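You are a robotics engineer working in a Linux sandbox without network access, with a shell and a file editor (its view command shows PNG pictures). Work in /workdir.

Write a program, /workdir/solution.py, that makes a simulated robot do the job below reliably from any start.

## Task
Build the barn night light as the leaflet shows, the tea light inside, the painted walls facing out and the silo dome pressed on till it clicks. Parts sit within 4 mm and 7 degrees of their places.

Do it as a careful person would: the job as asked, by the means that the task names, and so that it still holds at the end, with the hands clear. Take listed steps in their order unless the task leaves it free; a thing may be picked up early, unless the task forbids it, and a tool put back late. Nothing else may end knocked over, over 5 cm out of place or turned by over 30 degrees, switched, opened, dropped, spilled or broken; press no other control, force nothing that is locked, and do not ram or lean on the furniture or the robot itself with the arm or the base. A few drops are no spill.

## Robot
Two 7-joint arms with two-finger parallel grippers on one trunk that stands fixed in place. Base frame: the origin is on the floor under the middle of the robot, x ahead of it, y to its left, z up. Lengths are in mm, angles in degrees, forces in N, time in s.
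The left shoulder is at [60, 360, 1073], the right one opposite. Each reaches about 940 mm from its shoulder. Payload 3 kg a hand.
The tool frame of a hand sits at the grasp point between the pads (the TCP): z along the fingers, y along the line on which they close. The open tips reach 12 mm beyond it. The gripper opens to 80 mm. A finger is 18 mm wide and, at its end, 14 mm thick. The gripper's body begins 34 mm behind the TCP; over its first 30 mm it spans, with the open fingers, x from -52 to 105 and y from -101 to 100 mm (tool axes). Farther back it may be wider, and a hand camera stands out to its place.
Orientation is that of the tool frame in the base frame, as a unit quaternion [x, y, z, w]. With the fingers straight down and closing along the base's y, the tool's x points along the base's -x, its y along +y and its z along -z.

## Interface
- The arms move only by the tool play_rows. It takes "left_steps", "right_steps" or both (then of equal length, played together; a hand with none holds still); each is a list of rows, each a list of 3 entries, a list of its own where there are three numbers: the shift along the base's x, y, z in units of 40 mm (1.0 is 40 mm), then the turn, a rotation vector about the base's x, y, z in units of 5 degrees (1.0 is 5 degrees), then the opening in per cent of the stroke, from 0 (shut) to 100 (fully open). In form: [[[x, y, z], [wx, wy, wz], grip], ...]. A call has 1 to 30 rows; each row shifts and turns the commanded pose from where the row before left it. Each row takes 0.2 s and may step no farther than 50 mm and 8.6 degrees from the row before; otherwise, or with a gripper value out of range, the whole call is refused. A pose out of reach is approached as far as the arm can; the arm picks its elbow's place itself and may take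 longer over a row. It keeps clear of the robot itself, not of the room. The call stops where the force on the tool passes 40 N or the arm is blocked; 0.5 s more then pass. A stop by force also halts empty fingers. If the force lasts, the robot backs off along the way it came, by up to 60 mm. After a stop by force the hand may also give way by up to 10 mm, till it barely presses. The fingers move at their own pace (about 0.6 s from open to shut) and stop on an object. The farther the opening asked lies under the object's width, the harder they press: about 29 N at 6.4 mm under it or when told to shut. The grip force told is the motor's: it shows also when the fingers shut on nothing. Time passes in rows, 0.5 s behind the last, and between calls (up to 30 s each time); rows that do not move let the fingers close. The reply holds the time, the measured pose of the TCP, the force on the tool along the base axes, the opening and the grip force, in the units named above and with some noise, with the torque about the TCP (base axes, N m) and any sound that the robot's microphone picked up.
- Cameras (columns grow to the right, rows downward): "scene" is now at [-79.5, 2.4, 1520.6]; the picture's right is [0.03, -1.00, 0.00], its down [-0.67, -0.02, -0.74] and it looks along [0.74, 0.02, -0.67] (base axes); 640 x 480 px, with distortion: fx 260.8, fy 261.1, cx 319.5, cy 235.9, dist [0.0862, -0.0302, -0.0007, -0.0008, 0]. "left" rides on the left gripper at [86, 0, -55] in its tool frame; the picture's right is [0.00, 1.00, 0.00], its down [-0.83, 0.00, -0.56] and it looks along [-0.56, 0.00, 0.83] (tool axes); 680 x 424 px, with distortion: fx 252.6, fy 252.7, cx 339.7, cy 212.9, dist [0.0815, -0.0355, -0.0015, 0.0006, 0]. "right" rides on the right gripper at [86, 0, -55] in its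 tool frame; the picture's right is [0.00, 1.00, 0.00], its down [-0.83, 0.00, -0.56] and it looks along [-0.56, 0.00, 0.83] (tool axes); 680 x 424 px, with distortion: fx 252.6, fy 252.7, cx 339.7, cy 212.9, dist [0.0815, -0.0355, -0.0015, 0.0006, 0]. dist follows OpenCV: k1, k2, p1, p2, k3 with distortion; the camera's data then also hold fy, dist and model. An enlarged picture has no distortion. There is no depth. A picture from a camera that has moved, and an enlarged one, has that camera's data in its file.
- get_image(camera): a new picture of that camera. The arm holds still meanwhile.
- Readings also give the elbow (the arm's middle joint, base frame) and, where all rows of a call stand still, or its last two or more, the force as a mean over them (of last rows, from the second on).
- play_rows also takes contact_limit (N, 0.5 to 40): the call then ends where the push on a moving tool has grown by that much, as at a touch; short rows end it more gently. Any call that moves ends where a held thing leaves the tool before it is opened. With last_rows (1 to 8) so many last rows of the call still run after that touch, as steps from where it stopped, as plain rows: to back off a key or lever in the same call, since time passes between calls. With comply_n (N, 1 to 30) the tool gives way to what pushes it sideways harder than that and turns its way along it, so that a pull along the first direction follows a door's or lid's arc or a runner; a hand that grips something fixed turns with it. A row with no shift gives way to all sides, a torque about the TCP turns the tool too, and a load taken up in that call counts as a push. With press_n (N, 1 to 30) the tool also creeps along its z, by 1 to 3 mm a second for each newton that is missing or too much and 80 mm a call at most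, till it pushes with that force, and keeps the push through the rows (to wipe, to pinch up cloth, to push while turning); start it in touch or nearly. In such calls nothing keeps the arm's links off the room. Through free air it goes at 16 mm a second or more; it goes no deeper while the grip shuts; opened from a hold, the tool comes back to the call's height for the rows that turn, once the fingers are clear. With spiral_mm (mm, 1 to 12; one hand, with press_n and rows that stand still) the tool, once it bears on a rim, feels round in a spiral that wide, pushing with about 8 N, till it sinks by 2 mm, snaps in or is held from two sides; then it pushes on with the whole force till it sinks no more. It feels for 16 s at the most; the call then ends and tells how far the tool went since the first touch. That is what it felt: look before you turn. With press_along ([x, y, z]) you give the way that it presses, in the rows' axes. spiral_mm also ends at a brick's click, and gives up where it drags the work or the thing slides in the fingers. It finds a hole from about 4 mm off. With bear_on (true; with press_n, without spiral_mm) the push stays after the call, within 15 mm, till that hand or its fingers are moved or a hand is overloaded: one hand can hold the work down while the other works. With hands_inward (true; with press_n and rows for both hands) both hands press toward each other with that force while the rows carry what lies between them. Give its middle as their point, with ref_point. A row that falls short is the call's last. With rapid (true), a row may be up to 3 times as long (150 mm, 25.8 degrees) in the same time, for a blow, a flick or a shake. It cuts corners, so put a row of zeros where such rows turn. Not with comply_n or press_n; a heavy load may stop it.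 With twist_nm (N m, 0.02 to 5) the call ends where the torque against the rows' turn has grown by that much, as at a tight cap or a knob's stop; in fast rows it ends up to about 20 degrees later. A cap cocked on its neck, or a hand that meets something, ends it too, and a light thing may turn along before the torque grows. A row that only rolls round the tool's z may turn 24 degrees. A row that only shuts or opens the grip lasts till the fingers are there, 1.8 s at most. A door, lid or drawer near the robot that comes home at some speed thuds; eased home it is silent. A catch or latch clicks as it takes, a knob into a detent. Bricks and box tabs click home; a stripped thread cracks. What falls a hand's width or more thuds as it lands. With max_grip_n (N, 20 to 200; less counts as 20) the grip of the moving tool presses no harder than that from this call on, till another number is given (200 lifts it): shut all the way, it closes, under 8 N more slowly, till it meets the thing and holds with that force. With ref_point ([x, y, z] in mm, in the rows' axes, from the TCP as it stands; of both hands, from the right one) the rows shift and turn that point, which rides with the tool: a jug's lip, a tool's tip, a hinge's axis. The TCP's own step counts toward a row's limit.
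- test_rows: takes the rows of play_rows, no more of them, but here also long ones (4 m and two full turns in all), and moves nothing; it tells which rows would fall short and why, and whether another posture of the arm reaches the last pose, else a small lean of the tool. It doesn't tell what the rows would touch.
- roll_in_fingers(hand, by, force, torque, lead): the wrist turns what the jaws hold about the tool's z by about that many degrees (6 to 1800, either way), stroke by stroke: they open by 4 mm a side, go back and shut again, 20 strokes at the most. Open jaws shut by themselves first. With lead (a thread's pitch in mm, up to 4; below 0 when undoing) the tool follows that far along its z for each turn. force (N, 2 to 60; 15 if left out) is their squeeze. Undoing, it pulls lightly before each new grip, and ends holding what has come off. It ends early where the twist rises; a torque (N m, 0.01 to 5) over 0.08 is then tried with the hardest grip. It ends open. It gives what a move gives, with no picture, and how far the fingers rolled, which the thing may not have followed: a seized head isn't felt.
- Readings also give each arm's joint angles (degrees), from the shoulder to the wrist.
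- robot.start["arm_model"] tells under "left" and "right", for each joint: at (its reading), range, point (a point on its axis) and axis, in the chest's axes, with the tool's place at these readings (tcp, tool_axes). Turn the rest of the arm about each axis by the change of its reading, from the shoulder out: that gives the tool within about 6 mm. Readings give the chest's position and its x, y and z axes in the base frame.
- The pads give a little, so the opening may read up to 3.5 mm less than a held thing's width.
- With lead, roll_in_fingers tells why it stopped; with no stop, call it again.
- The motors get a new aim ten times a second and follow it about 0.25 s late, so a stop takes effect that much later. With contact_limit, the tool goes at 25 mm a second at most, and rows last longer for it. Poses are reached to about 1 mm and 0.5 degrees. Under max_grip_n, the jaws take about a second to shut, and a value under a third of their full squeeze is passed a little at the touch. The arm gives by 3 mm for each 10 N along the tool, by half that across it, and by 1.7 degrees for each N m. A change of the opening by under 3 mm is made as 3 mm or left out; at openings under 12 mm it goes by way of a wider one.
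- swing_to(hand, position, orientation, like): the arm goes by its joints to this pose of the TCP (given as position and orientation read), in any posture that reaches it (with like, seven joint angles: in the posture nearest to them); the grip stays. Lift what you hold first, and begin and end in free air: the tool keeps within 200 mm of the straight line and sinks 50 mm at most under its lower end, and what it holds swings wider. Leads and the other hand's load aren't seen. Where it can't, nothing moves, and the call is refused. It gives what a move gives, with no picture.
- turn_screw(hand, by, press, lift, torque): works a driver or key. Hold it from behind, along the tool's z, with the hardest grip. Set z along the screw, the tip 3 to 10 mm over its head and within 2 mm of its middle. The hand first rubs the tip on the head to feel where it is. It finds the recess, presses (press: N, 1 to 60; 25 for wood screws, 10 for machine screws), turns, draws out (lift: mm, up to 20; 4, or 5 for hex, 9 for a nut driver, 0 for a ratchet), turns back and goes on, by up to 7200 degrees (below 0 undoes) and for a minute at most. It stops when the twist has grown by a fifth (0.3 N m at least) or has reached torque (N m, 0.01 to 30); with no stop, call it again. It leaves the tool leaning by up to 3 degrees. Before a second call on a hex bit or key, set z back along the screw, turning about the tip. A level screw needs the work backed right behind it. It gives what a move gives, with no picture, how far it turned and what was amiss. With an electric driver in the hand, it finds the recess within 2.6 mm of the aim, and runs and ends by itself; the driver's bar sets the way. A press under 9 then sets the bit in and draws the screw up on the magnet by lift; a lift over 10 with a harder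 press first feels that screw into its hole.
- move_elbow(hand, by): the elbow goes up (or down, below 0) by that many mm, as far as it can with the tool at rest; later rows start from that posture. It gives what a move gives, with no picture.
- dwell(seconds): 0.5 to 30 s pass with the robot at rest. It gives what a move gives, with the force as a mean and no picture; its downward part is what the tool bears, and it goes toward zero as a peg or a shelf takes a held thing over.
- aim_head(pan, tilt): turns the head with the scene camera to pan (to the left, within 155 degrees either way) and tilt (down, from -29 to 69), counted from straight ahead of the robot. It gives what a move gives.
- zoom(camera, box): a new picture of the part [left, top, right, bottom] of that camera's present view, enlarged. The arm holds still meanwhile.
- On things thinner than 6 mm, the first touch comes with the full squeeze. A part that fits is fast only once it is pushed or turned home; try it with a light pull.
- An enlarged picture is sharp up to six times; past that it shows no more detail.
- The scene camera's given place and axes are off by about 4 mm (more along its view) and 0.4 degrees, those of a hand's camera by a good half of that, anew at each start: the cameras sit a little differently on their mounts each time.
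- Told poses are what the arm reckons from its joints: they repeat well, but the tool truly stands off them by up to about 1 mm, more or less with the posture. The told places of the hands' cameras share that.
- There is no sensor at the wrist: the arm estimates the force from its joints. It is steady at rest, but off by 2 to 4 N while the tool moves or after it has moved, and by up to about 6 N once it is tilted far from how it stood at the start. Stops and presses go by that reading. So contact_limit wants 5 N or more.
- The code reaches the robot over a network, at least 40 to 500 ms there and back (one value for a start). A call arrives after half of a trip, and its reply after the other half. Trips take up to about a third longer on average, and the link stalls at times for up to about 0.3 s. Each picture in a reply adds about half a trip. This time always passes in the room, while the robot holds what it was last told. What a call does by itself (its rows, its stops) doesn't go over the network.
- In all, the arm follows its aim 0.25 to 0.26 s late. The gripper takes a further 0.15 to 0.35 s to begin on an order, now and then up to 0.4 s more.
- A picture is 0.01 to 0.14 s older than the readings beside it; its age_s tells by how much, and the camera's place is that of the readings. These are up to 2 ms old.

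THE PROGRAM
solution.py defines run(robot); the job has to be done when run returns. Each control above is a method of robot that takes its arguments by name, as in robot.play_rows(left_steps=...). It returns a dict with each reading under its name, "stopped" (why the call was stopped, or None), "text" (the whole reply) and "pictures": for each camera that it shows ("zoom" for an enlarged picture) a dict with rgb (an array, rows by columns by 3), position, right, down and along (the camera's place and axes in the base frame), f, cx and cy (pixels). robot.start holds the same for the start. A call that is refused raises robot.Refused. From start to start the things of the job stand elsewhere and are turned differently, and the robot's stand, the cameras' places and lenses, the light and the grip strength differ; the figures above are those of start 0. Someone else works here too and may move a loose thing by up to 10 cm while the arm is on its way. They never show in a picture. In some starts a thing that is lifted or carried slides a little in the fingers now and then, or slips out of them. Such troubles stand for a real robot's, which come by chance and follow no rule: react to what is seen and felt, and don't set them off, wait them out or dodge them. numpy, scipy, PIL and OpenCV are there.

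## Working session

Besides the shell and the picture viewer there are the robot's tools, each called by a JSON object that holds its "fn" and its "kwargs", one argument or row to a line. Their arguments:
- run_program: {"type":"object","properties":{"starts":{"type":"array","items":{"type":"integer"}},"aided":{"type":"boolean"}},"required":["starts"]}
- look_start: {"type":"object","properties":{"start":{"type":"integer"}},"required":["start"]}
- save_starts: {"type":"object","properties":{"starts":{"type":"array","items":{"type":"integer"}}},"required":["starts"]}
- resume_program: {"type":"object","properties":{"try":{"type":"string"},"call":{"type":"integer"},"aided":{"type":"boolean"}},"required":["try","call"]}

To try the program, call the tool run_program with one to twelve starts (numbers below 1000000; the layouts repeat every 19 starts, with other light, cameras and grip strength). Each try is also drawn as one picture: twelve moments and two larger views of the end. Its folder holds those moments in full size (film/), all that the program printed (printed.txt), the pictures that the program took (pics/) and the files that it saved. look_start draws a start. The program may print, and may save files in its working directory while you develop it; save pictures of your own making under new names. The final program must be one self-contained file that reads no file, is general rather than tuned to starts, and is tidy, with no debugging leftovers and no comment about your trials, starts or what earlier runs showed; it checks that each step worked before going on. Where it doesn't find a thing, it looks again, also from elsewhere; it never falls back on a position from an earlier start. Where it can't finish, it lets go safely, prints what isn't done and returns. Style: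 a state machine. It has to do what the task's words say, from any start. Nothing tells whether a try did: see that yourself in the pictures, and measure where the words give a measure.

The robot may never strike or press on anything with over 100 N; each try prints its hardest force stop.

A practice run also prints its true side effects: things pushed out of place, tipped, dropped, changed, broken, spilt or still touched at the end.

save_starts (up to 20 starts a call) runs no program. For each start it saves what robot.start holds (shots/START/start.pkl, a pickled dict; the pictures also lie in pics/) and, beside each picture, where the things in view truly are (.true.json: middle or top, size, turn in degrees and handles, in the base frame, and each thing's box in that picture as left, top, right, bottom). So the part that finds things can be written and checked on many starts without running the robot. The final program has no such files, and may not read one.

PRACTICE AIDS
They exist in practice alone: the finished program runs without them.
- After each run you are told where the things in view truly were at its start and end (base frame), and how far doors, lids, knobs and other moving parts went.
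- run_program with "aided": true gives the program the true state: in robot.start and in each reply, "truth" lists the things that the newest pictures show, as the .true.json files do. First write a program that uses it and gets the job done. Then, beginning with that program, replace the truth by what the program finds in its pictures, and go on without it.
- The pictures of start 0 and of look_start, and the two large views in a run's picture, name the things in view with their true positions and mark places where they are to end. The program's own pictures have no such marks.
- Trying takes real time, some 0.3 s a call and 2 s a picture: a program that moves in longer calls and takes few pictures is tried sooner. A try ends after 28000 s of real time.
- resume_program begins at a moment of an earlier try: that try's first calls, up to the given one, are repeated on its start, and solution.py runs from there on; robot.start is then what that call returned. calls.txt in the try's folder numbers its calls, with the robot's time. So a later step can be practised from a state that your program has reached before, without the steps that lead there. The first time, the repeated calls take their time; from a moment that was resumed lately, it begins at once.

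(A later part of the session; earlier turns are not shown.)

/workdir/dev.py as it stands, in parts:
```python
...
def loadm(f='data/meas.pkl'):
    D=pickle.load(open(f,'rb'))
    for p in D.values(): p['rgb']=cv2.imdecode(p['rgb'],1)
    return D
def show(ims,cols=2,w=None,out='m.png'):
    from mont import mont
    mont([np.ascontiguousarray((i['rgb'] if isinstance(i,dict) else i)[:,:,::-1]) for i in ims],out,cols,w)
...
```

{"fn": "run_program", "kwargs": {
  "starts": [19,20,23,29],
  "aided": true
}}

```text
start 19: the program ran to its end; ended at 46 s after 28 calls; force stops 2, the hardest at 82 N; side effects: none; picture: runs/013_start19/film.png
truly, at the start (base frame, mm): barn base board middle [803.0, 5.0, 801.0], turned -101.0 degrees; barn gable middle [842.0, 392.0, 802.0], turned -98.0 degrees; barn gable middle [824.0, 265.0, 802.0], turned -98.0 degrees; barn side wall middle [772.0, 401.0, 780.0], turned -98.0 degrees; barn side wall middle [755.0, 275.0, 780.0], turned -98.0 degrees; plywood pine middle [708.0, 447.0, 791.0], turned -98.0 degrees; plywood pine middle [681.0, 248.0, 791.0], turned -98.0 degrees; plywood sunflower middle [699.0, 379.0, 782.0], turned -98.0 degrees; plywood sunflower middle [690.0, 316.0, 782.0], turned -98.0 degrees; picket fence middle [641.0, 437.0, 772.0], turned -98.0 degrees; picket fence middle [619.0, 275.0, 772.0], turned -98.0 degrees; battery tea light middle [650.0, 13.0, 757.0], turned -92.0 degrees; barn roof middle [928.0, -264.0, 777.0], turned -87.0 degrees; cupola middle [629.0, 112.0, 754.0], turned -85.0 degrees; heart finial middle [630.0, 356.0, 768.0], turned -98.0 degrees; silo ring middle [646.0, -196.0, 755.0], turned -85.0 degrees
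truly, at the end (base frame, mm): barn base board middle [824.0, 1.0, 801.0], turned -93.0 degrees; barn gable middle [842.0, 392.0, 802.0], turned -98.0 degrees; barn gable middle [824.0, 265.0, 802.0], turned -98.0 degrees; barn side wall middle [772.0, 401.0, 780.0], turned -98.0 degrees; barn side wall middle [755.0, 275.0, 780.0], turned -98.0 degrees; plywood pine middle [708.0, 447.0, 791.0], turned -98.0 degrees; plywood pine middle [681.0, 248.0, 791.0], turned -98.0 degrees; plywood sunflower middle [699.0, 379.0, 782.0], turned -98.0 degrees; plywood sunflower middle [690.0, 316.0, 782.0], turned -98.0 degrees; picket fence middle [641.0, 437.0, 772.0], turned -98.0 degrees; picket fence middle [619.0, 275.0, 772.0], turned -98.0 degrees; battery tea light middle [650.0, 13.0, 757.0], turned -92.0 degrees; barn roof middle [928.0, -264.0, 777.0], turned -87.0 degrees; cupola middle [629.0, 112.0, 754.0], turned -85.0 degrees; heart finial middle [630.0, 356.0, 768.0], turned -98.0 degrees; silo ring middle [646.0, -196.0, 755.0], turned -85.0 degrees
tilt 25 w 21.295516065709425 dz 0.4247925086852022
touch right 30.4 [707.3 -52.5 764.9] [-2.528e+01 -6.000e-02  7.862e+01] F [0.4, 0.0, 1.6] T [-0.26, -0.16, -0.08] o 29.8 0.3
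shut right 32.3 [707.3 -52.6 764.8] [-2.512e+01  5.000e-02  7.901e+01] F [0.6, 0.9, 2.5] T [-0.36, 0.08, 0.21] o 20.8 28.5
[803.0, 5.0, 801.0] -101.0
STOP stopped in row 4 (right hand): the force on the tool passed its limit at 82 N (the readings are from after the stop); the commanded pose is now the measured one
[-25, 0, 0]0 right 34.3 [697.3 -48.8 772.4] [-25.84  -0.26  79.07] F [-5.5, 1.6, 3.2] T [-0.16, -0.22, -0.02] o 0.0 23.0
([803.0, 4.0, 801.0], -101.0, 0)
[25, 0, 0]0 right 36.4 [724.4 -52.4 773.6] [-25.91  -0.35  79.09] F [-9.2, -4.8, 10.7] T [-0.23, 0.07, 0.0] o 0.0 23.0
([822.0, 10.0, 801.0], -95.0, 0)
[0, -25, 0]0 right 38.4 [725.4 -73.3 772.6] [-25.87  -0.7   79.  ] F [-5.0, 3.8, 7.9] T [-0.11, -0.11, -0.06] o 0.0 22.2
([824.0, 1.0, 801.0], -93.0, 0)
[0, 0, 0]8 right 40.7 [725.6 -75.1 772.6] [-25.98  -0.38  86.93] F [-4.3, 0.5, 7.0] T [-0.01, -0.08, -0.1] o 0.0 22.6
([824.0, 1.0, 801.0], -93.0, 0)
STOP stopped in row 4 (right hand): the force on the tool passed its limit at 40 N (the readings are from after the stop); the commanded pose is now the measured one
[0, 25, 0]-8 right 42.3 [726.2 -68.6 772.7] [-25.75  -0.4   83.52] F [-1.4, -1.5, 0.3] T [0.14, -0.06, 0.03] o 0.0 22.8
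([824.0, 1.0, 801.0], -93.0, 0)

start 20: the program ran to its end; ended at 48 s after 28 calls; force stops 1, the hardest at 51 N; side effects: none; picture: runs/013_start20/film.png
truly, at the start (base frame, mm): barn base board middle [776.0, -31.0, 801.0], turned -104.0 degrees; barn gable middle [838.0, 434.0, 802.0], turned -72.0 degrees; barn gable middle [878.0, 313.0, 802.0], turned -72.0 degrees; barn side wall middle [772.0, 412.0, 780.0], turned -72.0 degrees; barn side wall middle [812.0, 290.0, 780.0], turned -72.0 degrees; plywood pine middle [694.0, 424.0, 791.0], turned -72.0 degrees; plywood pine middle [757.0, 234.0, 791.0], turned -72.0 degrees; plywood sunflower middle [715.0, 359.0, 782.0], turned -72.0 degrees; plywood sunflower middle [735.0, 299.0, 782.0], turned -72.0 degrees; picket fence middle [638.0, 386.0, 772.0], turned -72.0 degrees; picket fence middle [690.0, 231.0, 772.0], turned -72.0 degrees; battery tea light middle [592.0, -27.0, 757.0], turned -120.0 degrees; barn roof middle [863.0, -307.0, 777.0], turned -82.0 degrees; cupola middle [620.0, 73.0, 754.0], turned -114.0 degrees; heart finial middle [664.0, 308.0, 768.0], turned -72.0 degrees; silo ring middle [617.0, -265.0, 755.0], turned -97.0 degrees
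truly, at the end (base frame, mm): barn base board middle [790.0, -35.0, 801.0], turned -100.0 degrees; barn gable middle [838.0, 434.0, 802.0], turned -72.0 degrees; barn gable middle [878.0, 313.0, 802.0], turned -72.0 degrees; barn side wall middle [772.0, 412.0, 780.0], turned -72.0 degrees; barn side wall middle [812.0, 290.0, 780.0], turned -72.0 degrees; plywood pine middle [694.0, 424.0, 791.0], turned -72.0 degrees; plywood pine middle [757.0, 234.0, 791.0], turned -72.0 degrees; plywood sunflower middle [715.0, 359.0, 782.0], turned -72.0 degrees; plywood sunflower middle [735.0, 299.0, 782.0], turned -72.0 degrees; picket fence middle [638.0, 386.0, 772.0], turned -72.0 degrees; picket fence middle [690.0, 231.0, 772.0], turned -72.0 degrees; battery tea light middle [592.0, -27.0, 757.0], turned -120.0 degrees; barn roof middle [863.0, -307.0, 777.0], turned -82.0 degrees; cupola middle [620.0, 73.0, 754.0], turned -114.0 degrees; heart finial middle [664.0, 308.0, 768.0], turned -72.0 degrees; silo ring middle [617.0, -265.0, 755.0], turned -97.0 degrees
STOP stopped in row 13 (right hand): the force on the tool changed by as much as was asked; the commanded pose now lies on the row's line, as far along as the tool got
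tilt 25 w 21.295516065709425 dz -0.749521401674882
touch right 31.7 [676.7 -82.8 765.8] [-24.89   0.23  75.97] F [0.8, 2.0, 0.2] T [-0.29, 0.26, -0.15] o 28.9 0.1
shut right 33.7 [677.1 -82.9 766.2] [-24.71   0.2   75.74] F [3.6, 1.5, 1.3] T [-0.24, 0.46, -0.24] o 20.7 24.8
[776.0, -31.0, 801.0] -104.0
STOP stopped in row 5 (right hand): the force on the tool passed its limit at 51 N (the readings are from after the stop); the commanded pose is now the measured one
[-25, 0, 0]0 right 36.0 [660.8 -80.9 773.8] [-25.12   0.13  75.99] F [2.1, 1.9, 0.8] T [-0.07, 0.19, -0.13] o 0.0 19.7
([770.0, -33.0, 801.0], -105.0, 0)
[25, 0, 0]0 right 38.0 [683.8 -80.8 774.9] [-2.493e+01  1.000e-02  7.611e+01] F [-8.6, -1.1, 6.9] T [-0.07, 0.09, 0.01] o 0.0 19.9
([787.0, -30.0, 801.0], -102.0, 0)
[0, -25, 0]0 right 40.0 [ 685.3 -102.3  774.7] [-25.05  -0.29  76.34] F [-0.7, 7.4, 3.8] T [-0.22, 0.39, -0.13] o 0.0 20.0
([789.0, -36.0, 801.0], -100.0, 0)
[0, 0, 0]8 right 42.3 [ 685.  -103.7  774.7] [-25.1   -0.43  83.95] F [-3.1, 4.6, 4.7] T [-0.22, 0.05, 0.02] o 0.0 19.9
([789.0, -36.0, 801.0], -100.0, 0)
[0, 25, 0]-8 right 44.5 [685.9 -80.5 773.2] [-24.95   0.2   76.23] F [1.4, 1.4, -0.6] T [-0.21, 0.27, -0.07] o 0.0 19.8
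([790.0, -35.0, 801.0], -100.0, 0)

start 23: the program ran to its end; ended at 52 s after 28 calls; force stops 1, the hardest at 86 N; side effects: none; picture: runs/013_start23/film.png
truly, at the start (base frame, mm): barn base board middle [823.0, 68.0, 801.0], turned -66.0 degrees; barn gable middle [908.0, 465.0, 802.0], turned -94.0 degrees; barn gable middle [899.0, 337.0, 802.0], turned -94.0 degrees; barn side wall middle [838.0, 469.0, 780.0], turned -94.0 degrees; barn side wall middle [829.0, 341.0, 780.0], turned -94.0 degrees; plywood pine middle [770.0, 510.0, 791.0], turned -94.0 degrees; plywood pine middle [757.0, 310.0, 791.0], turned -94.0 degrees; plywood sunflower middle [766.0, 442.0, 782.0], turned -94.0 degrees; plywood sunflower middle [762.0, 378.0, 782.0], turned -94.0 degrees; picket fence middle [704.0, 496.0, 772.0], turned -94.0 degrees; picket fence middle [694.0, 332.0, 772.0], turned -94.0 degrees; battery tea light middle [585.0, 25.0, 757.0], turned -89.0 degrees; barn roof middle [846.0, -227.0, 777.0], turned -82.0 degrees; cupola middle [610.0, 216.0, 754.0], turned -95.0 degrees; heart finial middle [699.0, 414.0, 768.0], turned -94.0 degrees; silo ring middle [630.0, -194.0, 755.0], turned -80.0 degrees
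truly, at the end (base frame, mm): barn base board middle [835.0, 75.0, 801.0], turned -61.0 degrees; barn gable middle [908.0, 465.0, 802.0], turned -94.0 degrees; barn gable middle [899.0, 337.0, 802.0], turned -94.0 degrees; barn side wall middle [838.0, 469.0, 780.0], turned -94.0 degrees; barn side wall middle [829.0, 341.0, 780.0], turned -94.0 degrees; plywood pine middle [770.0, 510.0, 791.0], turned -94.0 degrees; plywood pine middle [757.0, 310.0, 791.0], turned -94.0 degrees; plywood sunflower middle [766.0, 442.0, 782.0], turned -94.0 degrees; plywood sunflower middle [762.0, 378.0, 782.0], turned -94.0 degrees; picket fence middle [704.0, 496.0, 772.0], turned -94.0 degrees; picket fence middle [694.0, 332.0, 772.0], turned -94.0 degrees; battery tea light middle [585.0, 25.0, 757.0], turned -89.0 degrees; barn roof middle [846.0, -227.0, 777.0], turned -82.0 degrees; cupola middle [610.0, 216.0, 754.0], turned -95.0 degrees; heart finial middle [699.0, 414.0, 768.0], turned -94.0 degrees; silo ring middle [630.0, -194.0, 755.0], turned -80.0 degrees
STOP stopped in row 10 (right hand): the force on the tool changed by as much as was asked; the commanded pose now lies on the row's line, as far along as the tool got
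tilt 22 w 20.46926587979167 dz -0.04476278636979879
touch right 34.4 [778.8 -33.9 766.9] [-21.93   0.34 114.04] F [-1.7, 0.5, 1.3] T [0.04, -0.06, -0.07] o 28.3 0.0
shut right 36.5 [777.8 -33.8 766.8] [-21.61   0.26 113.96] F [-0.9, 1.4, 1.2] T [0.04, 0.05, -0.09] o 20.0 33.8
[823.0, 68.0, 801.0] -66.0
STOP stopped in row 4 (right hand): the force on the tool passed its limit at 86 N (the readings are from after the stop); the commanded pose is now the measured one
[-25, 0, 0]0 right 38.8 [767.2 -35.2 773.5] [-22.19   0.25 113.74] F [-2.4, -0.8, 6.2] T [-0.05, 0.12, 0.07] o 0.0 24.9
([822.0, 68.0, 801.0], -66.0, 0)
[25, 0, 0]0 right 40.9 [791.6 -33.7 774.6] [-2.2310e+01  7.0000e-02  1.1393e+02] F [-2.4, 2.0, 8.4] T [-0.2, 0.24, 0.1] o 0.0 24.5
([835.0, 74.0, 801.0], -61.0, 0)
[0, -25, 0]0 right 43.0 [792.8 -59.9 772.4] [-22.21   0.27 113.83] F [0.2, 1.1, 1.4] T [0.03, 0.15, -0.01] o 0.0 24.4
([835.0, 74.0, 801.0], -61.0, 0)
[0, 0, 0]8 right 45.3 [792.5 -59.7 772.7] [-22.22   0.53 121.59] F [-1.1, 0.4, 1.6] T [0.06, -0.1, 0.05] o 0.0 24.7
([835.0, 74.0, 801.0], -61.0, 0)
[0, 25, 0]-8 right 47.6 [792.8 -34.8 774.3] [-2.2230e+01  7.0000e-02  1.1361e+02] F [-0.9, -1.7, 5.6] T [-0.03, -0.16, -0.08] o 0.0 25.1
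([835.0, 75.0, 801.0], -61.0, 0)

start 29: the program ran to its end; ended at 39 s after 28 calls; force stops 0; side effects: none; picture: runs/013_start29/film.png
truly, at the start (base frame, mm): barn base board middle [811.0, -72.0, 801.0], turned -114.0 degrees; barn gable middle [856.0, 317.0, 802.0], turned -97.0 degrees; barn gable middle [840.0, 190.0, 802.0], turned -97.0 degrees; barn side wall middle [787.0, 325.0, 780.0], turned -97.0 degrees; barn side wall middle [771.0, 198.0, 780.0], turned -97.0 degrees; plywood pine middle [722.0, 370.0, 791.0], turned -97.0 degrees; plywood pine middle [697.0, 171.0, 791.0], turned -97.0 degrees; plywood sunflower middle [713.0, 302.0, 782.0], turned -97.0 degrees; plywood sunflower middle [705.0, 239.0, 782.0], turned -97.0 degrees; picket fence middle [655.0, 360.0, 772.0], turned -97.0 degrees; picket fence middle [635.0, 197.0, 772.0], turned -97.0 degrees; battery tea light middle [593.0, -116.0, 757.0], turned -98.0 degrees; barn roof middle [817.0, -379.0, 777.0], turned -95.0 degrees; cupola middle [610.0, -59.0, 754.0], turned -117.0 degrees; heart finial middle [645.0, 279.0, 768.0], turned -97.0 degrees; silo ring middle [593.0, -236.0, 755.0], turned -86.0 degrees
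truly, at the end (base frame, mm): barn base board middle [824.0, -74.0, 801.0], turned -111.0 degrees; barn gable middle [856.0, 317.0, 802.0], turned -97.0 degrees; barn gable middle [840.0, 190.0, 802.0], turned -97.0 degrees; barn side wall middle [787.0, 325.0, 780.0], turned -97.0 degrees; barn side wall middle [771.0, 198.0, 780.0], turned -97.0 degrees; plywood pine middle [722.0, 370.0, 791.0], turned -97.0 degrees; plywood pine middle [697.0, 171.0, 791.0], turned -97.0 degrees; plywood sunflower middle [713.0, 302.0, 782.0], turned -97.0 degrees; plywood sunflower middle [705.0, 239.0, 782.0], turned -97.0 degrees; picket fence middle [655.0, 360.0, 772.0], turned -97.0 degrees; picket fence middle [635.0, 197.0, 772.0], turned -97.0 degrees; battery tea light middle [593.0, -116.0, 757.0], turned -98.0 degrees; barn roof middle [817.0, -379.0, 777.0], turned -95.0 degrees; cupola middle [608.0, -45.0, 754.0], turned -116.0 degrees; heart finial middle [645.0, 279.0, 768.0], turned -97.0 degrees; silo ring middle [593.0, -236.0, 755.0], turned -86.0 degrees
STOP stopped in row 6 (right hand): the force on the tool changed by as much as was asked; the commanded pose now lies on the row's line, as far along as the tool got
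tilt 22 w 20.46926587979167 dz -3.600591535508148
touch right 24.7 [ 703.4 -106.2  769.7] [-2.163e+01 -5.000e-02  6.626e+01] F [1.4, -0.4, -2.4] T [0.03, 0.04, -0.13] o 28.8 0.0
shut right 26.6 [ 702.4 -103.1  773.3] [-22.29  -0.24  66.  ] F [-2.1, 2.4, 5.8] T [-0.03, 0.1, -0.16] o 0.0 30.7
[811.0, -72.0, 801.0] -114.0
[-25, 0, 0]0 right 28.6 [ 678.7 -106.2  770. ] [-21.96  -0.18  65.93] F [2.0, -0.9, 1.8] T [0.23, 0.31, -0.23] o 0.0 30.4
([815.0, -73.0, 801.0], -114.0, 0)
[25, 0, 0]0 right 30.4 [ 701.8 -106.2  770.5] [-22.13  -0.24  65.84] F [-4.2, -1.3, 3.8] T [-0.01, 0.1, -0.11] o 0.0 30.1
([822.0, -72.0, 801.0], -112.0, 0)
[0, -25, 0]0 right 32.1 [ 702.9 -127.4  772.9] [-22.29  -0.64  66.08] F [-2.4, 2.8, 6.1] T [0.22, 0.01, -0.1] o 0.0 30.6
([823.0, -75.0, 801.0], -111.0, 0)
[0, 0, 0]8 right 34.1 [ 702.3 -128.4  773. ] [-22.34  -0.38  73.84] F [-6.1, 2.9, 7.8] T [0.13, -0.06, -0.19] o 0.0 30.1
([823.0, -75.0, 801.0], -111.0, 0)
[0, 25, 0]-8 right 36.1 [ 703.4 -105.8  770. ] [-21.74  -0.41  66.23] F [1.5, -2.7, 0.7] T [0.31, 0.22, -0.1] o 0.0 30.5
([824.0, -74.0, 801.0], -111.0, 0)
```

```bash
cd /workdir && for s in 19 20 23 29; do cp runs/013_start$s/d.pkl data/d$s.pkl; done; ls runs/013_start19/pics; python -c "
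from dev import *
D=[loadm(f'data/d{s}.pkl') for s in (19,20,23,29)]
show([D[0]['s0'],D[1]['s0'],D[2]['s1'],D[2]['s2'],D[3]['s3'],D[3]['loose']],2)
print(D[0]['s0']['f'],D[0]['s1']['f'])
"
```

```text
000_left.json
000_left.png
000_right.json
000_right.png
000_scene.json
000_scene.png
005_zoom.json
005_zoom.png
006_zoom.json
006_zoom.png
007_zoom.json
007_zoom.png
008_zoom.json
008_zoom.png
011_zoom.json
011_zoom.png
015_zoom.json
015_zoom.png
017_zoom.json
017_zoom.png
020_zoom.json
020_zoom.png
026_zoom.json
026_zoom.png
627.0 1440.3
```

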